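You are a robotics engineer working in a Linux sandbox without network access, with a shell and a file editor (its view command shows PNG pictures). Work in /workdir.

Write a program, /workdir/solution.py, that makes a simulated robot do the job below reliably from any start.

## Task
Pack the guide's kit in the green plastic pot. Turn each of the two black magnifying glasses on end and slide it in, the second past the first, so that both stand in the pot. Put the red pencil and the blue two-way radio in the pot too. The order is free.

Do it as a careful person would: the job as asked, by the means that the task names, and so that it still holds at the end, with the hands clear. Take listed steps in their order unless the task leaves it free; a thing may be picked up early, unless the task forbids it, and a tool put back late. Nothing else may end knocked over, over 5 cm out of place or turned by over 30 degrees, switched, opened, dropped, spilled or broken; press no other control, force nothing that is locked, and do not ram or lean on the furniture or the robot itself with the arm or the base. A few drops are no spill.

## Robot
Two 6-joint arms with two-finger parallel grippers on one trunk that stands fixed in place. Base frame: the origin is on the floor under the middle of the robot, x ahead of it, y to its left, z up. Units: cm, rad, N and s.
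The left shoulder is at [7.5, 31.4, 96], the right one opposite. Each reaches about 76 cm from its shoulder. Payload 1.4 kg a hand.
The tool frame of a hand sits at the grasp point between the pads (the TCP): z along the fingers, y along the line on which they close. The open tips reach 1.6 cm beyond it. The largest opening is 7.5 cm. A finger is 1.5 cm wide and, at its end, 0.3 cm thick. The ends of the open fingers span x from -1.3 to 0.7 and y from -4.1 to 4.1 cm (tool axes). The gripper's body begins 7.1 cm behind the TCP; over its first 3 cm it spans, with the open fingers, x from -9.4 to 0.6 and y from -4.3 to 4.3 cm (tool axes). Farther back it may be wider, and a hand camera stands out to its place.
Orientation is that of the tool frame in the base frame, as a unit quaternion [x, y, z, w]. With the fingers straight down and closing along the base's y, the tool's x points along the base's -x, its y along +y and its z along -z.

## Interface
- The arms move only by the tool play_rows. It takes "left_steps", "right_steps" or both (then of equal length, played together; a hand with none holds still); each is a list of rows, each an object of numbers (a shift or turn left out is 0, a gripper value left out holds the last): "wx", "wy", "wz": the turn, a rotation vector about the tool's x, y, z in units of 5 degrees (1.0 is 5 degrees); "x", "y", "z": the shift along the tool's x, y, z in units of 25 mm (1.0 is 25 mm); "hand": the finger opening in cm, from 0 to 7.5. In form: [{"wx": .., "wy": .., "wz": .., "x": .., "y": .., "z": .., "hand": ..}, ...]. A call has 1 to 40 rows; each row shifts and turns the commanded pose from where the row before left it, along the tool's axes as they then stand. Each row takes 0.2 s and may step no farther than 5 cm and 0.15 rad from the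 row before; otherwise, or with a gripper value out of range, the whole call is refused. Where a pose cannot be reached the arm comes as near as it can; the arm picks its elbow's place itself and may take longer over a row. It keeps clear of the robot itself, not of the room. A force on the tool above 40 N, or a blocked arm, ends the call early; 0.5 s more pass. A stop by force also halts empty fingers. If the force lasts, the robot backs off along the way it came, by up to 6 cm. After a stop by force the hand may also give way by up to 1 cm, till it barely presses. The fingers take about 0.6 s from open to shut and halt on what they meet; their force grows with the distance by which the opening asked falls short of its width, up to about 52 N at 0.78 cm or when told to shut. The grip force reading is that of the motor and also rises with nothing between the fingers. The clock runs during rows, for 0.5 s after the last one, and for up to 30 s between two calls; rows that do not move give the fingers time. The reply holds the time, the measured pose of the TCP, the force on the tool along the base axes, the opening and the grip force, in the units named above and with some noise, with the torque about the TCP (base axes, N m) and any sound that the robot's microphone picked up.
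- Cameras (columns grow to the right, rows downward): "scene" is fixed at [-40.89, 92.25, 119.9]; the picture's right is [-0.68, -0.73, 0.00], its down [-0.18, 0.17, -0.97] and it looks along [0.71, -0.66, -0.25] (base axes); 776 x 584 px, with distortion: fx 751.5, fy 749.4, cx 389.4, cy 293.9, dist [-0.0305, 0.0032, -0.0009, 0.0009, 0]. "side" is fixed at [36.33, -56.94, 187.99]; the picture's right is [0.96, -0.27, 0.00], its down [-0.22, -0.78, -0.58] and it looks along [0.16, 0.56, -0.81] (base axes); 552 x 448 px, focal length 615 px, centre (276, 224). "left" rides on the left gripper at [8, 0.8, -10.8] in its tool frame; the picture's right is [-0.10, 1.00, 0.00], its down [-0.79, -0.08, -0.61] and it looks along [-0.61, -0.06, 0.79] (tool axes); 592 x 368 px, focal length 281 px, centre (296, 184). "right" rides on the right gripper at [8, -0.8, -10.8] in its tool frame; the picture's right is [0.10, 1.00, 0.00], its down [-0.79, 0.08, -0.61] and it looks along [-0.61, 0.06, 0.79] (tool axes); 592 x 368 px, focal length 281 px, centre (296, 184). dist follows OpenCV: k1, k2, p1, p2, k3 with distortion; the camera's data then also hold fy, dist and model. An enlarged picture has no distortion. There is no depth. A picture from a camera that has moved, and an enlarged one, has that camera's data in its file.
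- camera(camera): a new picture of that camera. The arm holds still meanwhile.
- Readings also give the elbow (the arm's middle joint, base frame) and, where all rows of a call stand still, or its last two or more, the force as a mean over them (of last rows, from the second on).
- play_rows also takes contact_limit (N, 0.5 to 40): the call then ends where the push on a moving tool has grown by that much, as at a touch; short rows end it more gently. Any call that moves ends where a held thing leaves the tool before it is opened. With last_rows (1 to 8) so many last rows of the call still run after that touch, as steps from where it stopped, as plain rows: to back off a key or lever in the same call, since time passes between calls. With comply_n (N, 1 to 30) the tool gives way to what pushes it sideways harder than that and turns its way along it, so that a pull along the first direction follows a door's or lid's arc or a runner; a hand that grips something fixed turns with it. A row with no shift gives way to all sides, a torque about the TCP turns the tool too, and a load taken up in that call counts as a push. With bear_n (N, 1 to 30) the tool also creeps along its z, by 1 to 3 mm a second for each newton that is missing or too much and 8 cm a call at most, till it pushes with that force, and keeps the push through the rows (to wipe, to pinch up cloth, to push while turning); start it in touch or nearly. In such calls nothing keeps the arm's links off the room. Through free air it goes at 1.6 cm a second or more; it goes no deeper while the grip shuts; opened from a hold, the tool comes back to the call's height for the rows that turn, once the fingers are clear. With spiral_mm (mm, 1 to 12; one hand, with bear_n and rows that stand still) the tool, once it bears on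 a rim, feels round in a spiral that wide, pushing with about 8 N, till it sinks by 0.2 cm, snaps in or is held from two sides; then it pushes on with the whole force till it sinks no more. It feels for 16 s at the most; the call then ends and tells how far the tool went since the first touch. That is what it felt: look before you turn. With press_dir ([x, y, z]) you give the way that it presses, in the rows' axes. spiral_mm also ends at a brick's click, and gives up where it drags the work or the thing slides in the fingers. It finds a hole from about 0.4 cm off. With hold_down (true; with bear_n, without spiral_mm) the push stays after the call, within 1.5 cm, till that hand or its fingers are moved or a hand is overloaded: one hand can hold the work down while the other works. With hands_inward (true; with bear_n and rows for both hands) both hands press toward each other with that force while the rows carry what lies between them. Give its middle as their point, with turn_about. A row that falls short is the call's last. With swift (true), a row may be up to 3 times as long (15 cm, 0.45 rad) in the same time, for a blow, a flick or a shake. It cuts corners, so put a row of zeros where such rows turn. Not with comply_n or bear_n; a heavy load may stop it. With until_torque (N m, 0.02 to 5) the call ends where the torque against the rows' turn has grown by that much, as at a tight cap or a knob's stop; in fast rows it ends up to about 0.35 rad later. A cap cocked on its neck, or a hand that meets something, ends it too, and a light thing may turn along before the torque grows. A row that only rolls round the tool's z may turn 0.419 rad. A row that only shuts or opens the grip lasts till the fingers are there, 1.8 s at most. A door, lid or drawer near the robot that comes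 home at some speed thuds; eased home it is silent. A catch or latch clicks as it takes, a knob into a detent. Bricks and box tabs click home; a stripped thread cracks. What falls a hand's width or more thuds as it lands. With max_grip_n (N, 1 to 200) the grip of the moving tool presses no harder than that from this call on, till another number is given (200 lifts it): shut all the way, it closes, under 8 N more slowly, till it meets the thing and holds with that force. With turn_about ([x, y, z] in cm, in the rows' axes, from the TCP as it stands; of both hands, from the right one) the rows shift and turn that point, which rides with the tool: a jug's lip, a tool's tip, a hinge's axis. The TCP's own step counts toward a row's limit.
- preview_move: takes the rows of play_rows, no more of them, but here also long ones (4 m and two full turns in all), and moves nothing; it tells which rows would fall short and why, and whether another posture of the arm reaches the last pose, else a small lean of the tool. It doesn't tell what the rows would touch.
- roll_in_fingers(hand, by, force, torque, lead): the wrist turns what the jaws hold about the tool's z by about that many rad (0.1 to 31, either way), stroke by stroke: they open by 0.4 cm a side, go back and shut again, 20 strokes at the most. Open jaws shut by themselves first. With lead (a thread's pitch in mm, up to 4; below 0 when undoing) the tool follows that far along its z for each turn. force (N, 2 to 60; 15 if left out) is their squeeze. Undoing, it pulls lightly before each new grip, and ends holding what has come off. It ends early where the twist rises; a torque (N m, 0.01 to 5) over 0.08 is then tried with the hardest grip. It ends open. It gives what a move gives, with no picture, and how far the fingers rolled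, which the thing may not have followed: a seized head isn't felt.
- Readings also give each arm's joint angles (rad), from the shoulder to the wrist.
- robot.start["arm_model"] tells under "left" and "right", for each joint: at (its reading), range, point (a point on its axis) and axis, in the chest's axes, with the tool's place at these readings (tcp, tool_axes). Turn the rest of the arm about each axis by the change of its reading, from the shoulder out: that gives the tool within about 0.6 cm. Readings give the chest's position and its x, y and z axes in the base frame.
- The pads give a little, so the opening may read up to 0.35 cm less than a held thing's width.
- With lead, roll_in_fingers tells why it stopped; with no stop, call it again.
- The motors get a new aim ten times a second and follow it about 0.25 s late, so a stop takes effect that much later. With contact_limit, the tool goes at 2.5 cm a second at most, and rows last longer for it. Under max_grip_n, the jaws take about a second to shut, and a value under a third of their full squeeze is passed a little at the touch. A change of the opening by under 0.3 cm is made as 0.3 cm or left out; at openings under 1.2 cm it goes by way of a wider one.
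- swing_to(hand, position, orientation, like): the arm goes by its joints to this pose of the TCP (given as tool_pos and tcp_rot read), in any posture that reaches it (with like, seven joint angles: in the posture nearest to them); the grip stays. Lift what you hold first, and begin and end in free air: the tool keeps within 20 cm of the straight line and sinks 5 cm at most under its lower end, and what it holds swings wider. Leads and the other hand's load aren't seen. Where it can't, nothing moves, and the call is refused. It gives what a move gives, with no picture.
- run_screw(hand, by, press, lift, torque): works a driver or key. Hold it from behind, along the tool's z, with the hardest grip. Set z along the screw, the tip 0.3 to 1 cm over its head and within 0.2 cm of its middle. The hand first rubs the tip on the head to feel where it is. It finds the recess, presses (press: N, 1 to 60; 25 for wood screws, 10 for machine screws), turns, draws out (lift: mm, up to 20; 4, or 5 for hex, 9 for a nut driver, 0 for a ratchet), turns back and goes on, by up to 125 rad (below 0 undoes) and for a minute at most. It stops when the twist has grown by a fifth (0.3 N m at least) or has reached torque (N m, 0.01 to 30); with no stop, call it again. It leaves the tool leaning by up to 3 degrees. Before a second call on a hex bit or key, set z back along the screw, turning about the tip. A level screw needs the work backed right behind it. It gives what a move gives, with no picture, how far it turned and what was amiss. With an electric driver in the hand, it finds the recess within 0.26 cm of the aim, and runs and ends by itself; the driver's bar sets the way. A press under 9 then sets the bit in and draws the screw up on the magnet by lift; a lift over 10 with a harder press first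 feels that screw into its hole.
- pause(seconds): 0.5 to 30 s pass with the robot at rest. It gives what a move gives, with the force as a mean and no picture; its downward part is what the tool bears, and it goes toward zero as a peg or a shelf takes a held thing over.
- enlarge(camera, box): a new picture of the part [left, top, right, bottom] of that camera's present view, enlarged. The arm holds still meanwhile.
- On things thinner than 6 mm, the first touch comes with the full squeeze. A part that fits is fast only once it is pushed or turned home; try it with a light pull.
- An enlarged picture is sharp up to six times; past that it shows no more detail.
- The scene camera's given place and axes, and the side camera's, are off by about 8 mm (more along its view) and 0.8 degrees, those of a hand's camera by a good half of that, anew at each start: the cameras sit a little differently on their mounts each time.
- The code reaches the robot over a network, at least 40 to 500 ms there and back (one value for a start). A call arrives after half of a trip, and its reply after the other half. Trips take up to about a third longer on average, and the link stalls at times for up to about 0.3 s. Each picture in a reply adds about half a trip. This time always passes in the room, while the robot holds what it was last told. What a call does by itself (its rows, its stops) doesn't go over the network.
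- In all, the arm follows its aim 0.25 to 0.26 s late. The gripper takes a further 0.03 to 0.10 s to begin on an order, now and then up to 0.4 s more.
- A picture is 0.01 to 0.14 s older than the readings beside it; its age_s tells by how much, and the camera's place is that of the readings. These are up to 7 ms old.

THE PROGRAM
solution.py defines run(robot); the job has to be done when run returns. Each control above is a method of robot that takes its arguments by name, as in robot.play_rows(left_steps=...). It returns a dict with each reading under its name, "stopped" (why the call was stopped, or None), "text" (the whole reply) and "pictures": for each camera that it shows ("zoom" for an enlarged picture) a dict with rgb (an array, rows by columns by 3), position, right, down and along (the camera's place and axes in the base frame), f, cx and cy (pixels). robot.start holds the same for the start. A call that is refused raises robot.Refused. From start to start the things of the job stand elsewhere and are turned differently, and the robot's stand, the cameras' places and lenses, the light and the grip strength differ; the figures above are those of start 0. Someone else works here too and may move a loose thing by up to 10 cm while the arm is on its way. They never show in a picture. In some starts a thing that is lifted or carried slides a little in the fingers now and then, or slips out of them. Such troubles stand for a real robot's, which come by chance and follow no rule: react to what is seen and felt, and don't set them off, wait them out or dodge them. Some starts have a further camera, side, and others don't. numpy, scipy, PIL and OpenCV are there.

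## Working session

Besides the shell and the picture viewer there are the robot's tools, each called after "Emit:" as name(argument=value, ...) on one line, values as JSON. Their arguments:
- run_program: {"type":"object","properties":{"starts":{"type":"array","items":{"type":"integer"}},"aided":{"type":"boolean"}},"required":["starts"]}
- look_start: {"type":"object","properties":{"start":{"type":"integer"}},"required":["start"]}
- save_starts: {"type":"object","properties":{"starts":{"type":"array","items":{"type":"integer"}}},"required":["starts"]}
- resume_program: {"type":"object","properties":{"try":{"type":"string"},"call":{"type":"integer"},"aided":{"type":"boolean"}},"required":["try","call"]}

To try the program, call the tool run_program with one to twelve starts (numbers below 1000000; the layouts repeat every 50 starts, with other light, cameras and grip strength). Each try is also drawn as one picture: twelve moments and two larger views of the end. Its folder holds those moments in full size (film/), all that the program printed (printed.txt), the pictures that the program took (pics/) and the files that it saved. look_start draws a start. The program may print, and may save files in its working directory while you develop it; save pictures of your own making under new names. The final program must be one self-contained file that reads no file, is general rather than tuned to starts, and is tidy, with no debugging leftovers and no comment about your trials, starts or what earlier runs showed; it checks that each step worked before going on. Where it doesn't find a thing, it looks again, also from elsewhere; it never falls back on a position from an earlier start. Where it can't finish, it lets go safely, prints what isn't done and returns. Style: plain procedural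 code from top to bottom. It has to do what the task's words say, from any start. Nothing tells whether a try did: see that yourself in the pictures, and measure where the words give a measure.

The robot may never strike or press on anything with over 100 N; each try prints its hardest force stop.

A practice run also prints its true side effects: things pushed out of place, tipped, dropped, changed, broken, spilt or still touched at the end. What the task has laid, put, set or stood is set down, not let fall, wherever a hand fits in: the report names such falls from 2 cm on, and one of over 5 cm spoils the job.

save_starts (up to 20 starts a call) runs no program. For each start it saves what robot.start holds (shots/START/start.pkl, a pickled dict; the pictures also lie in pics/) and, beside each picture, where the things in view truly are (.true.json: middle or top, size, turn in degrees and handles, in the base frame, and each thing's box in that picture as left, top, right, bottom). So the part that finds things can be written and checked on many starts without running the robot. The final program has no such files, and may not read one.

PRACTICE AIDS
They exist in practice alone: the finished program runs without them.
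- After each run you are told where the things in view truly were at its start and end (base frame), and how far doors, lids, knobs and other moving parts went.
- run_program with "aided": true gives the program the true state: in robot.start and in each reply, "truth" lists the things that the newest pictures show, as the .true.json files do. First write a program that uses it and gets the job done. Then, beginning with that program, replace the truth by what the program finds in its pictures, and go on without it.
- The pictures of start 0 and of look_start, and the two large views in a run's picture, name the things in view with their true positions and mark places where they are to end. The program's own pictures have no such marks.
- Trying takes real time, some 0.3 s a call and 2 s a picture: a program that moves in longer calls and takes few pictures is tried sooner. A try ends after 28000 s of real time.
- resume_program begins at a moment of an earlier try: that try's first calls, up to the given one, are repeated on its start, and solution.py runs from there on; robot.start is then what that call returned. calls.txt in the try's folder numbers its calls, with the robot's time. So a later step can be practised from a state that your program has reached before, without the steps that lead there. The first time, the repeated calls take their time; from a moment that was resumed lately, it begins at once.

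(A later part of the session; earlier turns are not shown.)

```bash
cd /workdir && cat src/b_vision.py; cat dev/build.py; cat dev/lib.py; ls dev runs
```

```text
# ---------------------------------------------------------------- pictures

def spread_of(degrees, cm):
    return np.r_[np.broadcast_to(degrees, 3) * DEG, np.broadcast_to(cm, 3)]


EDGE_LOSS = 0.6  # pixels by which a colour ends short of a thing's outline
FINE = spread_of(3, 0.35)
LOOSE = spread_of(15, 3)
RESTING = spread_of([0.4, 0.4, 30], [6, 6, 0.08])
UNMOVED = spread_of([0.4, 0.4, 2], [0.25, 0.25, 0.08])
AS_SEEN = spread_of([5, 5, 20], [3, 3, 1.2])
IN_FINGERS = spread_of([2.5, 3, 1.2], [0.3, 0.12, 0.2])


def ramp(value, off, on):
    return np.clip((value - off) / (on - off), 0, 1)


def colour_maps(rgb):
    """For each colour that matters, how well each pixel shows it, from 0 to 1."""
    image = cv2.GaussianBlur(rgb.astype(np.float32), (0, 0), 0.7)
    red, blue = (np.log((image[..., c] + 6) / (image[..., 1] + 6)) for c in (0, 2))
    bright = image.max(2)
    bright /= max(np.percentile(bright, 75), 90)
    maps = {'green': ramp(red, 0.0, -0.28) * ramp(blue, -0.1, -0.33),
            'blue': ramp(blue - red, 0.15, 0.45),
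            'red': ramp(red + blue, 0.15, 0.6) * ramp(red, 0.4, 0.65), 'bright': bright}
    maps['wood'] = ramp(red - blue, 0.28, 0.6) * ramp(red, 0.05, 0.25)
    plain = (1 - maps['green']) * (1 - maps['blue'])
    maps['grey'] = ramp(bright, 0.85, 0.55) * plain * (1 - maps['wood'])
    maps['black'] = ramp(bright, 0.62, 0.32) * plain * ramp(red - blue, 0.8, 0.4)
    return maps


def picture_pose(picture):
    return frame(np.array([picture['right'], picture['down'], picture['along']]).T, picture['position'])


def make_view(picture, name, body, mount):
    """A picture together with its camera, which rides at mount on a body whose pose is uncertain."""
    rgb = picture['rgb']
    lens = np.array([[picture['f'], 0, picture['cx']], [0, picture.get('fy', picture['f']), picture['cy']], [0, 0, 1]])
    if picture.get('dist') is not None:
        rgb = cv2.undistort(rgb, lens, np.array(picture['dist'], float))
    return SimpleNamespace(name=name, body=body, mount=mount, focal=np.diag(lens)[:2], centre=lens[:2, 2] - 0.5,
                           size=np.array(rgb.shape[1::-1]), maps=colour_maps(rgb),
                           blocked=np.full(rgb.shape[:2], np.inf, np.float32))


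def project(view, points):
    """Pixels and depths of points."""
    camera = view.body.pose @ view.mount
    local = (points - camera[:3, 3]) @ camera[:3, :3]
    return local[..., :2] / np.maximum(local[..., 2:], 0.5) * view.focal + view.centre, local[..., 2]


def on_level(view, pixels, height):
    """The points at this height that the pixels show."""
    camera = view.body.pose @ view.mount
    rays = np.c_[(pixels - view.centre) / view.focal, np.ones(len(pixels))] @ camera[:3, :3].T
    return camera[:3, 3] + rays * ((height - camera[2, 3]) / np.minimum(rays[:, 2], -1e-3))[:, None]


def lookup(image, pixels):
    column = np.clip(pixels[..., 0] + 0.5, 0, image.shape[1] - 1).astype(int)
    return image[np.clip(pixels[..., 1] + 0.5, 0, image.shape[0] - 1).astype(int), column]


def visible(view, pixels, depth):
    inside = ((pixels > 2) & (pixels < view.size - 3)).all(-1)
    return inside & (depth > 3) & (depth < lookup(view.blocked, pixels))


def paint(view, clouds):
    """The mask of these convex parts."""
    mask = np.zeros(view.size[::-1], np.uint8)
    for cloud in clouds:
        hull = cv2.convexHull(np.clip(project(view, cloud)[0], -8000, 8000).astype(np.float32))
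        cv2.fillConvexPoly(mask, np.round(hull * 8).astype(np.int32), 1, shift=3)
    return mask


def block(view, clouds, margin, ahead=0.0):
    """Notes from which depth on the parts, grown by margin, hide what lies behind them."""
    for cloud in clouds:
        depth = project(view, cloud)[1]
        if depth.max() > 1:
            mask = cv2.distanceTransform(1 - paint(view, [cloud]), cv2.DIST_L2, 3)
            mask = mask <= margin * view.focal[0] / max(depth.mean(), 8)
            view.blocked[mask] = np.minimum(view.blocked[mask], depth.min() - ahead)


# ---------------------------------------------------------------- fitting shapes to pictures

def body_at(pose, spread):
    """A pose to be fitted, with what is expected of it and how far it may turn and shift from that."""
    return SimpleNamespace(pose=pose, expected=pose, spread=np.asarray(spread, float), holder=None)


def outline(view, parts, pose):
    """Points on the visible outline in the thing's frame, their outward normals in the picture and their colours."""
    points, normals, colours = [], [], []
    for colour, cloud in parts:
        pixels, depth = project(view, place(pose, cloud))
        corners = cv2.convexHull(pixels.astype(np.float32), returnPoints=False)[:, 0]
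        following = np.roll(corners, -1)
        sides = pixels[following] - pixels[corners]
        lengths = np.linalg.norm(sides, axis=1) + 1e-6
        ends = np.cumsum(lengths)
        spacing = max(0.35 * view.focal[0] / max(depth.mean(), 5), 1.5, ends[-1] / 200)
        along = np.arange(spacing / 2, ends[-1], spacing)
        side = np.searchsorted(ends, along)
        back = ((ends[side] - along) / lengths[side])[:, None]
        points.append(cloud[corners[side]] * back + cloud[following[side]] * (1 - back))
        normals.append(unit(sides[side][:, ::-1] * [1, -1]))
        colours += [colour] * len(side)
    points, normals, colours = np.vstack(points), np.vstack(normals), np.array(colours)
    pixels, depth = project(view, place(pose, points))
    inside = ((pixels > 0) & (pixels < view.size)).all(1)
    outer = (lookup(paint(view, [place(pose, cloud) for _, cloud in parts]), pixels + 1.8 * normals) == 0) | ~inside
    keep = outer & visible(view, pixels, depth)
    return points[keep], normals[keep], colours[keep], keep.sum() / max(outer.sum(), 1)


def find_edges(view, parts, pose, reach):
    """Looks along the outline's normals, up to reach cm, for where the thing's colour ends."""
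    points, normals, colours, share = outline(view, parts, pose)
    if len(points) < 12:
        return None
    pixels, depth = project(view, place(pose, points))
    scale = view.focal[0] / depth.mean()
    step = max(0.5, scale / 16)
    count = int(max(reach * scale, 1.6) / step) + 1
    offsets = np.arange(-count - 3, count + 4) * step
    probes = pixels[:, None] + offsets[:, None] * normals[:, None]
    profile = np.zeros(probes.shape[:2])
    for colour in set(colours):
        line = probes[colours == colour]
        profile[colours == colour] = map_coordinates(view.maps[colour], [line[..., 1], line[..., 0]], order=1,
                                                     mode='nearest')
    width = 2 * count + 1
    fall = sum(profile[:, 3 - k:3 - k + width] - profile[:, 3 + k:3 + k + width] for k in (1, 2, 3)) / 3
    offsets = offsets[3:-3]
    best = (fall * (1 - 0.5 * (offsets / offsets[-1]) ** 2)).argmax(1)
    strength = fall[np.arange(len(best)), best]
    weight = np.maximum(fall - 0.6 * strength[:, None], 0) * (np.abs(np.arange(width) - best[:, None]) <= 3) + 1e-9
    offset = weight @ offsets / weight.sum(1)
    good = (strength > 0.3) & (best > 0) & (best < width - 1)
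    if good.sum() < 10:
        return None
    close = good & (np.abs(offset - np.median(offset[good])) < 0.7 + 0.08 * scale)
    return SimpleNamespace(view=view, points=points[good], normals=normals[good], scale=scale, share=share,
                           edges=(pixels + offset[:, None] * normals)[good], quality=close.mean())


def misfit(sighting):
    """How far each outline point lies outside its edge, and the change of that with the thing and with the camera."""
    view, thing = sighting.view, sighting.body.pose
    camera = view.body.pose @ view.mount
    points = place(thing, sighting.points)
    pixels, depth = project(view, points)
    slope = sighting.normals * view.focal
    slope = np.c_[slope, -(sighting.normals * (pixels - view.centre)).sum(1)] / depth[:, None] @ camera[:3, :3].T
    by_thing = np.c_[np.cross(points - thing[:3, 3], slope), slope]
    by_camera = -np.c_[np.cross(points - view.body.pose[:3, 3], slope), slope]
    return ((pixels - sighting.edges) * sighting.normals).sum(1), by_thing, by_camera


def slippage(body):
    """How far a held body has left its place in the fingers, in units of IN_FINGERS, with the slopes of that."""
    tool, implied = body.holder.pose, body.pose @ inverse(body.in_hand)
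    by_holder = -np.kron(np.eye(2), tool[:3, :3].T) / IN_FINGERS[:, None]
    lever = np.eye(6)
    lever[3:, :3] = np.cross(np.eye(3), implied[:3, 3] - body.pose[:3, 3]).T
    return -by_holder @ difference(implied, tool), -by_holder @ lever, by_holder


def adjust(bodies, sightings, tolerances):
    """Moves the bodies till the outlines lie on their edges. Each sighting may have blurred edges of its own."""
    start = {id(body): 6 * i for i, body in enumerate(bodies)}
    size = 6 * len(bodies) + len(sightings)
    blur = np.zeros(len(sightings))
    for tolerance in tolerances:
        stiffness = np.concatenate([body.spread for body in bodies] + [[0.6 + 0.05 * s.scale for s in sightings]]) ** -2
        matrix = np.diag(stiffness)
        pull = stiffness * np.concatenate([difference(body.pose, body.expected) for body in bodies] + [blur])
        terms = []
        for body in bodies:
            if body.holder is not None:
                error, by_thing, by_holder = slippage(body)
                terms.append((error, by_thing, by_holder, body, body.holder, 1 / (1 + (error / 1.5) ** 2), None))
        for i, sighting in enumerate(sightings):
            error, by_thing, by_camera = misfit(sighting)
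            error = error + blur[i] - EDGE_LOSS
            noise = 0.35 + 0.025 * sighting.scale
            weight = min(1, 20 / len(error)) / noise ** 2 / (1 + (error / (noise + tolerance * sighting.scale)) ** 2)
            terms.append((error, by_thing, by_camera, sighting.body, sighting.view.body, weight, 6 * len(bodies) + i))
            sighting.error = np.median(np.abs(error)) / noise
        for error, by_first, by_second, first, second, weight, blurred in terms:
            slopes = np.zeros((len(error), size))
            if blurred is not None:
                slopes[:, blurred] = 1
            for body, slope in ((first, by_first), (second, by_second)):
                if id(body) in start:
                    slopes[:, start[id(body)]:start[id(body)] + 6] = slope
            matrix += slopes.T @ (slopes * weight[:, None])
            pull += slopes.T @ (weight * error)
        change = -np.linalg.solve(matrix, pull)
        blur += change[6 * len(bodies):]
        for i, body in enumerate(bodies):
            body.pose = nudge(body.pose, change[6 * i:6 * i + 6])


def trace(views, parts, guess, spread, reaches=(1.0, 0.6, 0.35, 0.25)):
    """Fits a shape to the pictures, starting near the answer. Gives the sightings that bear it out."""
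    body = body_at(guess, spread)
    sightings = []
    for reach in reaches:
        sightings = [s for s in (find_edges(view, parts, body.pose, reach) for view in views) if s is not None]
        for sighting in sightings:
            sighting.body = body
        adjust([body], sightings, (reach / 2, reach / 4, reach / 8))
    for sighting in sightings:
        error = misfit(sighting)[0]
        keep = np.abs(error - np.median(error)) < 1.0 + 0.12 * sighting.scale
        sighting.points, sighting.normals, sighting.edges = (
            sighting.points[keep], sighting.normals[keep], sighting.edges[keep])
    return [s for s in sightings if s.quality > 0.45 and len(s.points) >= (10 if s.share > 0.15 else 30)]


def support(sightings):
    return sum(s.quality ** 2 * s.share for s in sightings)


def evidence(view, colour, depth):
    """A map of where a colour shows. Of black, only what is as thin as a handle counts."""
    scale = view.focal[0] / max(depth, 10)
    image = view.maps[colour]
    if colour == 'black':
        image = cv2.morphologyEx(image, cv2.MORPH_TOPHAT, np.ones((int(2.6 * scale) + 2,) * 2, np.uint8))
    return cv2.GaussianBlur(image, (0, 0), max(0.25 * scale, 0.5))


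def likeness(views, shape, poses):
    """For each pose, how well the pictures show the thing's colours at its inner points."""
    values = []
    for view in views:
        for colour, points in shape.inner:
            pixels, depth = project(view, place(poses, points))
            shown = lookup(evidence(view, colour, np.median(depth[:, 0])), pixels)
            values.append(np.where(visible(view, pixels, depth), shown, 0.25))
    return np.hstack(values).mean(1)


def best_fit(views, shape, poses, score, spread, tries):
    """Traces the likeliest few poses that differ and gives the sightings of the best."""
    marks = place(poses, shape.balls[::max(len(shape.balls) // 5, 1), :3])
    score, fits = score.copy(), [[]]
    while len(fits) <= tries and score.max(initial=0) > 0.26:
        best = score.argmax()
        fits.append(trace(views, shape.parts, poses[best], spread))
        score[np.linalg.norm(marks - marks[best], axis=2).max(1) < 1.3] = 0
    return max(fits, key=support)


def scatter(poses, pivot, spread, count):
    """Poses strewn about the given ones, turned about their point pivot."""
    change = np.random.default_rng(0).normal(size=(count, len(poses), 6)) * spread
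    change[0] = 0
    return (nudge(poses @ shift(pivot), change) @ shift(-pivot)).reshape(-1, 4, 4)


def fit_near(views, shape, guesses, pivot, strew, spread, count):
    """Finds a thing near one of the guessed poses, of which the first is the likeliest."""
    poses = scatter(np.array(guesses), pivot, strew, count)
    score = likeness(views, shape, poses)
    poses = scatter(poses[np.argsort(-score)[:count // 60]], shape.anchors.mean(0), np.minimum(strew, FINE), 20)
    away = np.linalg.norm(place(poses, shape.anchors) - place(guesses[0], shape.anchors), axis=2).mean(1)
    return best_fit(views, shape, poses, likeness(views, shape, poses) - 0.01 * away, spread, 2)


def resting_poses(view, shape, rests):
    """Poses on the counter that put the thing's colour where the picture has it."""
    depth = project(view, np.array([50, 5, COUNTER_Z]))[1]
    rows, columns = np.nonzero((evidence(view, shape.inner[0][0], depth) > 0.35) & np.isinf(view.blocked))
    turns = turn(Z, np.arange(0, 360, 360 if shape is SHAPES['pot'] else 7.5) * DEG)
    poses = []
    for rest in rests:
        for anchor in place(rest, shape.anchors):
            spots = on_level(view, np.c_[columns, rows], COUNTER_Z + anchor[2])
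            spots = spots[(spots[:, 0] > 22) & (spots[:, 0] < 85) & (np.abs(spots[:, 1]) < 65)]
            spots = np.unique(np.round(spots / 0.7), axis=0) * 0.7
            spots = spots[::len(spots) * len(rests) // 1200 + 1]
            spots[:, 2] = COUNTER_Z + anchor[2]
            poses.append((shift(spots)[:, None] @ turns @ shift(-anchor) @ rest).reshape(-1, 4, 4))
    return np.vstack(poses)

import sys,glob,re
s=''.join(open(f).read() for f in sorted(glob.glob('/workdir/src/*.py')))
if len(sys.argv)>1:
    s=re.sub(r'(?m)^(\s*)#D ',r'\1',s)
    for f in sys.argv[2:]: s+='\n'+open(f).read()
    s+=open('/workdir/dev/wrap.py').read()
else:
    s=re.sub(r'(?m)^\s*#D .*\n','',s).rstrip()+'\n'
compile(s,'solution.py','exec')
open('/workdir/solution.py','w').write(s); print(len(s.splitlines()),'lines')
import sys,pickle,json,glob,time
exec(''.join(open(f).read() for f in sorted(glob.glob('/workdir/src/*.py'))),globals())
_mv=make_view
def make_view(p,*a):
    v=_mv(p,*a); v.rgb=p['rgb'] if p.get('dist') is None else cv2.undistort(p['rgb'],np.array([[p['f'],0,p['cx']],[0,p.get('fy',p['f']),p['cy']],[0,0,1]]),np.array(p['dist'],float)); return v
sys.path.insert(0,'/workdir/dev')
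from mont import mont
np.set_printoptions(precision=2,suppress=True,linewidth=170)
KIND={'coloured pencil':'pencil','magnifying glass':'glass','plastic plant pot':'pot','two-way radio':'radio'}
CENTRE={'pencil':[0,0,6.275],'glass':[0,0,9.15],'pot':[0,0,6],'radio':[0,0,9.25]}
def truth_of(s):
    th={}
    for f in glob.glob(f'/workdir/shots/{s}/pics/*.true.json'):
        for t in json.load(open(f))['things']: th[(t['name'],tuple(t['centre']))]=t
    return list(th.values())
def draw(view,items):
    im=view.rgb[:,:,::-1].copy()
    b=view.blocked; view.blocked=np.full_like(b,np.inf)
    for kind,pose in items:
        if pose is None: continue
        for q in project(view,place(pose,outline(view,SHAPES[kind].parts,pose)[0]))[0]: cv2.circle(im,tuple(np.round(q).astype(int)),0,(0,255,255),1)
    view.blocked=b
    return im
class Done(Exception): pass
def load_run(d):
    log=pickle.load(open(d+'/calls.pkl','rb'))
    files={}
    for f in sorted(glob.glob(d+'/pics/*.png'),key=lambda f:int(f.split('/')[-1].split('_')[0])):
        files.setdefault(f.split('/')[-1][:-4].split('_')[1],[]).append(f)
    where={}
    for i,(n,k,o) in enumerate(log):
        if not isinstance(o,str):
            for c in o['pictures']: where[i,c]=files[c].pop(0)
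    def get(i):
        o=log[i][2]
        if isinstance(o,str): return o
        o=dict(o); o['pictures']={c:{**p,'rgb':cv2.imread(where[i,c])[:,:,::-1].copy()} for c,p in o['pictures'].items()}
        return o
    get.where=where
    return log,get
class Replay:
    class Refused(Exception): pass
    def __init__(s,d,upto=10**9): s.log,s.get=load_run(d); s.start=s.get(0); s.i=0; s.upto=upto
    def __getattr__(s,n):
        def f(**k):
            s.i+=1
            if s.i>=len(s.log) or s.i>s.upto: raise Done('end')
            if s.log[s.i][0]!=n: raise Done(f'diverged at {s.i}: {n} vs {s.log[s.i][0]}')
            o=s.get(s.i)
            if isinstance(o,str): raise s.Refused(o)
            return o
        return f

def world_at(d,n,kind='look'):
    """the saved world just before the look that ends at call n (or the advance that begins at n), with a replay robot"""
    states,room=pickle.load(open(d+'/states.pkl','rb'))
    i,tag,b=[x for x in states if x[1][0]==kind and x[0]<=n-(kind=='look')][-1]
    w=pickle.loads(b); w.room=room
    if not hasattr(w,'failures'): w.failures={h:[] for h in HANDS}
    for t in w.things: t.shape=SHAPES[t.kind]; t.tried=getattr(t,'tried',[])
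    w.robot=Replay(d); w.robot.i=i-1
    return w,tag
dev:
a.png
b.png
build.py
c.png
calls.py
col.py
ed.py
forces.py
full.py
grasps.py
hand.py
hand2.py
kin0.py
lag.py
lean.py
lib.py
m1.png
m2.png
m_survey.py
main_lying.py
main_noside.py
main_survey.py
mont.py
own.py
pr.sh
relook.py
room_0.pkl
room_1.pkl
room_12.pkl
room_15.pkl
room_16.pkl
room_17.pkl
room_25.pkl
room_27.pkl
room_30.pkl
room_39.pkl
room_44.pkl
room_47.pkl
shape.py
show.py
slips.py
summ.py
t1.py
t10.py
t11.py
t12.py
t13.py
t14.py
t15.py
t16.py
t17.py
t18.py
t19.py
t2.py
t20.py
t21.py
t22.py
t3.py
t4.py
t5.py
t6.py
t7.py
t8.py
t9.py
tr.py
wrap.py

runs:
004_start3
005_start30
005_start4
005_start8
005_start9
006_start3
007_start0
007_start1
007_start10
007_start14
007_start15
007_start19
007_start21
007_start24
007_start27
007_start31
007_start37
007_start4
008_start25
009_start25
010_start0
010_start14
010_start25
010_start27
011_start0
011_start12
011_start14
011_start16
011_start27
011_start31
011_start39
011_start8
012_start12
012_start15
012_start16
012_start17
012_start30
012_start39
012_start44
012_start47
013_start0
013_start1
013_start12
013_start15
013_start16
013_start17
013_start25
013_start27
013_start30
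013_start39
013_start44
013_start47
014_start10
014_start11
014_start15
014_start17
014_start2
014_start3
014_start4
014_start47
014_start5
014_start6
014_start7
014_start9
015_start13
015_start18
015_start19
015_start20
016_start13
016_start18
016_start19
016_start20
017_start13
017_start18
017_start19
017_start20
017_start21
017_start22
017_start23
017_start24
017_start26
017_start28
017_start29
017_start32
018_start33
018_start34
018_start35
018_start36
018_start37
018_start38
018_start40
018_start41
018_start42
018_start43
018_start45
018_start46
```

```bash
cd /workdir && cat dev/wrap.py; cat dev/main_lying.py; cat dev/pr.sh; grep -v '^   ' runs/018_start43/printed.txt | cut -c1-220 | head -80
```

```text
# ---- dev wrapper
import pickle as _pk, time as _tm, traceback as _tb
_run = run
_print = print; _LOG = []
def print(*a):
    _LOG.append(' '.join(str(x) for x in a))
    if not _LOG[-1].startswith(('[', ' ')): _print(f'[{len(DBG.log)}]', _LOG[-1][:200])
    elif type(DBG.r).__name__ == 'Replay': _print(_LOG[-1])
_KIND={'coloured pencil':'pencil','magnifying glass':'glass','plastic plant pot':'pot','two-way radio':'radio'}
_CENTRE={'pencil':[0,0,6.275],'glass':[0,0,9.15],'pot':[0,0,6],'radio':[0,0,9.25]}
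def dev_plan(thing, p):
    if not np.isfinite(p.cost): print(f'[{len(DBG.log)}] PLAN', thing.name, thing.state, 'NONE'); return
    print(f'[{len(DBG.log)}] PLAN', thing.name, thing.state, p.hand, 'transfer %s' % p.spot[:2, 3].round() if p.berth is None else 'insert at %s' % p.berth[0, :2, 3].round(1), 'cost %.1f dip %.0f s %.1f' % (p.cost, np.degrees(np.arcsin(-p.grip[2, 2])), p.grip[2, 3]))
def dev_look(world, views):
    tr = []
    for n, k, o in DBG.log[-len(views):]:
        if not isinstance(o, str) and o.get('truth'):
            t = o['truth']; tr += t.get('things', []) if isinstance(t, dict) else t
    out = f'[{len(DBG.log)}] look'; e0 = np.zeros(3)
    for t in world.things:
        if t.pose is None: out += f' {t.kind}:NONE'; continue
        if not t.sightings and t.state == 'counter': continue
        out += f" {t.kind[:3]}/{t.state[0]}:" + ''.join(s.view.name[:2] + str(min(int(s.quality * 10), 9)) for s in t.sightings)
        c = place(t.pose, np.array([_CENTRE[t.kind]]))[0]
        es = [c - np.array(x['centre']) for x in tr if _KIND.get(x.get('name')) == t.kind]
        if es:
            e = min(es, key=np.linalg.norm)
            if t.kind == 'pot': e0 = e; out += str([(x['centre'][:2], x['yaw']) for x in tr if _KIND.get(x.get('name')) == 'pot'][0]).replace(' ', '')
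            else: e = e - e0
            if t.state != 'counter' or np.abs(e).max() > 0.8: out += '(%.1f %.1f %.1f)' % tuple(e)
    out += ' err ' + ' '.join(str((difference(tool_pose(world, h), read_pose(world.now, h))[:3] / DEG).round().astype(int)) for h in HANDS)
    print(out)
    DBG.looks.append((len(DBG.log), [(v.name, v.body.pose @ v.mount, v.focal, v.centre) for v in views], [(t.kind, t.state, t.pose) for t in world.things]))
def dev_state(world, tag):
    import copy
    w = copy.copy(world); w.robot = None; w.now = {k: v for k, v in world.now.items() if k not in ('pictures', 'truth', 'arm_model')}
    w.fixed = {n: SimpleNamespace(**{**vars(f), 'picture': {**f.picture, 'rgb': np.zeros(f.picture['rgb'].shape[:2] + (0,))}}) for n, f in world.fixed.items()}
    w.things = [SimpleNamespace(**{**vars(t), 'shape': None, 'sightings': []}) for t in world.things]; w.pot = w.things[0]
    if w.room is not None: DBG.room = w.room
    w.room = None
    DBG.states.append((len(DBG.log), tag, _pk.dumps(w)))
class _Rec:
    def __init__(s, r): s.r = r; s.Refused = r.Refused; s.start = r.start; s.log = [('start', {}, s._strip(r.start))]; s.looks = []; s.states = []; s.room = None
    def _strip(s, o): return {**o, 'pictures': {c: {k: v for k, v in p.items() if k != 'rgb'} for c, p in o['pictures'].items()}}
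    def __getattr__(s, n):
        def f(**k):
            t0 = _tm.time()
            try: o = getattr(s.r, n)(**k)
            except s.Refused as e:
                s.log.append((n, k, str(e))); raise
            s.log.append((n, k, {**s._strip(o), 'real': _tm.time() - t0})); return o
        return f
def run(robot):
    global DBG
    np.set_printoptions(precision=1, suppress=True, linewidth=170)
    r = DBG = _Rec(robot); t = _tm.time(); c = _tm.process_time()
    try: _run(r)
    except Exception: _LOG.append(_tb.format_exc()); _print('CRASH', _tb.format_exc()[-500:])
    finally:
        if type(robot).__name__ != 'Replay':
            _pk.dump(r.log, open('calls.pkl', 'wb')); _pk.dump(r.looks, open('looks.pkl', 'wb')); _pk.dump((r.states, r.room), open('states.pkl', 'wb')); open('log.txt', 'w').write('\n'.join(_LOG) + '\n')
        _print('real', round(_tm.time() - t), 'cpu', round(_tm.process_time() - c))


def run(robot):
    world = new_world(robot)
    survey(world)
    radio = world.things[4]
    rng = np.random.default_rng(int(abs(radio.pose[0, 3]) * 1000))
    while radio.state != 'held':
        attempt(world, advance, radio)
    grip = inverse(radio.in_hand)
    around = obstacles(world, radio)
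    rests, radio.shape.rests, radio.rest = radio.shape.rests, radio.shape.rests[1:], radio.shape.rests[1]
    spots, cost = free_spots(world, around, radio)
    radio.shape.rests, radio.rest = rests, rests[0]
    spots = shift(spots[:, :3, 3] * [1, 1, 0] + [0, 0, 72.5]) @ frame(spots[:, :3, :3], np.zeros(3)) @ turn(X, 50 * DEG)
    spots[spots[:, 2, 2] < 0] = spots[spots[:, 2, 2] < 0] @ turn(X, -100 * DEG)
    cost = cost + reach_costs(world, around, spots, grip[None], 5.0)[HANDS.index(radio.hand), :, 0] + rng.random(len(cost))
    attempt(world, lambda w, t: put_down(w, t, spots[cost.argmin()]), radio)
    stand_back(world)
    print('radio axes up', radio.pose[2, :3].round(2))
    pack(world, radio)
    print('radio', radio.state)
#!/bin/bash
# pr.sh run from to : compact printed log
f=/workdir/runs/$1/log.txt; [ -f $f ] || f=/workdir/runs/$1/printed.txt
grep -vE "^(left|right|chest)[_ ]" $f | awk -v a=$2 -v b=$3 '{ if (match($0,/^\[[0-9]+\]/)) n=substr($0,2,RLENGTH-2)+0; if (n>=a && n<=b) print }' | cut -c1-${4:-210}
[1] no side camera
[33] Setback: the pot is not where it was
[37] Setback: the first glass cannot be reached
[40] Setback: the first glass cannot be reached
[43] Setback: the first glass cannot be reached
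[46] Setback: the first glass cannot be reached
[49] Setback: the first glass cannot be reached
[52] Setback: the first glass cannot be reached
[55] Setback: the first glass cannot be reached
[58] Setback: no clear way for the right hand
[61] Setback: no clear way for the right hand
[64] Setback: no clear way for the right hand
[67] Setback: no clear way for the right hand
[76] Not in the pot: first glass, second glass, pencil, radio
real 315 cpu 31
```

```bash
cd /workdir && grep -v '^   ' runs/018_start45/printed.txt | cut -c1-200 | tail -90; ls runs/018_start45 runs/018_start45/film
```

```text
[141] Setback: stopped in row 7 (left hand): the held thing left the tool; the commanded pose is now the measured one
[149] Setback: the radio cannot be reached
[168] Setback: stopped in row 1 (right hand): the force on the tool passed its limit at 41 N (the readings are from after the stop); the commanded pose is now the measured one
[189] Setback: stopped in row 3 (right hand): the force on the tool passed its limit at 40 N (the readings are from after the stop); the commanded pose is now the measured one
[213] Setback: stopped in row 1 (right hand): the force on the tool passed its limit at 40 N (the readings are from after the stop); the commanded pose is now the measured one
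[237] Setback: stopped in row 1 (right hand): the force on the tool passed its limit at 45 N (the readings are from after the stop); the commanded pose is now the measured one
[262] Setback: stopped in row 1 (right hand): the force on the tool passed its limit at 40 N (the readings are from after the stop); the commanded pose is now the measured one
[293] Setback: the radio is not in the fingers
[394] Setback: the radio cannot be reached
[398] Setback: the radio cannot be reached
[402] Setback: the radio cannot be reached
[406] Setback: the radio cannot be reached
[410] Setback: the radio cannot be reached
[414] Setback: the radio cannot be reached
[418] Setback: the radio cannot be reached
[422] Setback: the radio cannot be reached
[430] Not in the pot: radio
real 1584 cpu 159
runs/018_start45:
calls.pkl
calls.txt
film
film.png
log.txt
looks.pkl
pics
printed.txt
solution.py
states.pkl

runs/018_start45/film:
00_0s.png
01_23s.png
02_50s.png
03_81s.png
04_110s.png
05_141s.png
06_181s.png
07_229s.png
08_292s.png
09_364s.png
10_459s.png
11_561s.png
```

```bash
cd /workdir && dev/pr.sh 018_start43 0 45 230; echo; dev/pr.sh 018_start45 118 175 230
```

```text
no side camera
[12] look pot/c:sc9le9ri9le7le7ri9ri9([58.0,-1.1],95.0) gla/c:sc9le9ri9le9le9ri9ri9 gla/c:sc9le9ri9le9le9ri9ri9 pen/c:sc9le8ri9le9ri9ri9 rad/c:sc8le9le9ri9 err [ 3 -5 -3] [-3  0 -2]
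[12] PLAN first glass counter right insert at [0. 0.] cost 1.4 dip 24 s 15.4
[17] look pot/c:sc9le9([58.0,-1.1],95.0) gla/c:sc9le9ri9 gla/c:sc8le9 pen/c:sc9le9ri9 rad/c:sc8le9 err [ 3 -5 -3] [-2  1 -2]
  hover off [ 2.1 -0.9  1.4] [-0.4  0.4  0.1]
  step lag [ 0.1  0.2 -0.5]
  grasp off [-0.8 -0.9  0.1] [ 0.1 -0.1 -0.1]
  width 1.33 51.7
[28] PLAN first glass held right insert at [0. 0.] cost 0.5 dip 24 s 15.4
[33] look pot/c:sc9le9([61.3,-1.4],88.0) gla/h:sc9le7ri9(-0.0 -0.1 0.2) gla/c:sc9 pen/c:sc9le9 rad/c:sc8le9 err [-2 -5 -3] [ 0  1 -4]
Setback: the pot is not where it was
[37] look pot/c:sc9le9([61.3,-1.4],88.0) gla/h:sc9le9ri9(-0.0 -0.2 0.1) gla/c:sc9le9 pen/c:sc9le9 rad/c:sc8le9 err [ 3 -5 -3] [ 1  0 -3]
[37] PLAN first glass held NONE
Setback: the first glass cannot be reached
[40] look pot/c:sc9le8([61.3,-1.4],88.0) gla/h:sc9le9ri9(-0.0 -0.2 0.1) gla/c:sc9le9 pen/c:sc9le9 rad/c:sc8le9 err [ 3 -5 -3] [ 1  0 -3]
[40] PLAN first glass held NONE
Setback: the first glass cannot be reached
[43] look pot/c:sc9le9([61.3,-1.4],88.0) gla/h:sc9le9ri9(-0.1 -0.2 0.1) gla/c:sc8le9 pen/c:sc9le9 rad/c:sc8le9 err [ 3 -5 -3] [ 1  0 -3]
[43] PLAN first glass held NONE
Setback: the first glass cannot be reached

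[121] look pot/c:sc8si8le8ri8([64.6,7.7],-1.0) gla/p:sc7si6le8ri6(-0.1 0.0 0.1) gla/p:sc6si5le8ri5(0.1 0.2 0.0) pen/c:sc9si8 rad/c:sc9si6 err [4 1 1] [-7  3 -1]
[121] PLAN radio counter left insert at [-2.2  0. ] cost 1.2 dip 10 s 15.2
[128] look pot/c:sc8si8([64.6,7.7],-1.0) gla/p:sc7si6(-0.1 -0.0 0.1) gla/p:sc7si5(0.1 0.3 0.0) pen/c:sc9si8ri9 rad/c:sc9si6le9ri7 err [ 4 -1 -1] [-1  5  2]
  hover off [-1.3  0.   3.6] [-0.7 -0.7 -0.2]
[134] look pot/c:sc8si8([64.6,7.7],-1.0) gla/p:sc7si5(-0.1 -0.1 0.1) gla/p:sc7si4(0.1 0.3 -0.0) pen/c:sc9si9ri9 rad/c:sc9si6le9ri8 err [ 5 -1 -1] [-1  4  2]
  hover off [-0.4 -0.1  0.8] [-0.  -0.2  0.2]
  step lag [ 0.2 -0.1  0.1]
  grasp off [-0.1  0.1 -0.1] [ 0.1 -0.   0. ]
  width 1.03 59.6
[139] PLAN radio held left insert at [-2.2  0. ] cost 0.5 dip 10 s 15.2
Setback: stopped in row 7 (left hand): the held thing left the tool; the commanded pose is now the measured one
[149] look pot/c:sc8si8le9ri8([64.6,7.7],-1.0) gla/p:sc7si5ri8(-0.1 -0.0 0.1) gla/p:sc7si5ri5(0.1 0.4 0.1) pen/c:sc9si9le9ri9 rad/c:sc8si9le7ri8 err [ 1  2 -3] [0 6 3]
[149] PLAN radio counter NONE
Setback: the radio cannot be reached
[153] look pot/c:sc8si8le9ri8([64.6,7.7],-1.0) gla/p:sc7si5ri9(-0.2 -0.1 0.1) gla/p:sc7si5(0.1 0.3 0.0) pen/c:sc9si9le9ri9 rad/c:sc8si9le7ri8 err [ 1  2 -4] [0 5 2]
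[153] PLAN radio counter right transfer [49. -8.] cost 18.1 dip -36 s 15.0
[159] look pot/c:sc8si8le9([64.6,7.7],-1.0) gla/p:sc7si5(-0.1 -0.2 0.1) gla/p:sc7si5(0.1 0.3 0.0) pen/c:sc9si8le9 rad/c:sc8le7ri9 err [ 1  3 -3] [-4  4  0]
  hover off [ 4.5 -0.1  3.3] [ 0.3 -0.2 -0.1]
[165] look pot/c:sc8si8le9([64.6,7.7],-1.0) gla/p:sc8si6(-0.1 -0.1 0.1) gla/p:sc7si4(0.1 0.3 -0.0) pen/c:sc9si9le9 rad/c:sc8le7ri9 err [ 0  3 -4] [-4  4  0]
  hover off [ 0.3 -0.3  0.7] [-0.1 -0.1  0.2]
  step lag [ 0.5 -0.3 -0.9]
Setback: stopped in row 1 (right hand): the force on the tool passed its limit at 41 N (the readings are from after the stop); the commanded pose is now the measured one
[175] look pot/c:sc8si8le9ri8([64.6,7.7],-1.0) gla/p:sc7si5ri9(-0.2 -0.1 0.1) gla/p:sc7si4ri6(0.1 0.3 -0.0) pen/c:sc9si9le9ri9 rad/c:sc8si9le7ri8 err [ 0  2 -4] [0 5 2]
[175] PLAN radio counter right transfer [49. -8.] cost 18.1 dip -36 s 15.0
```

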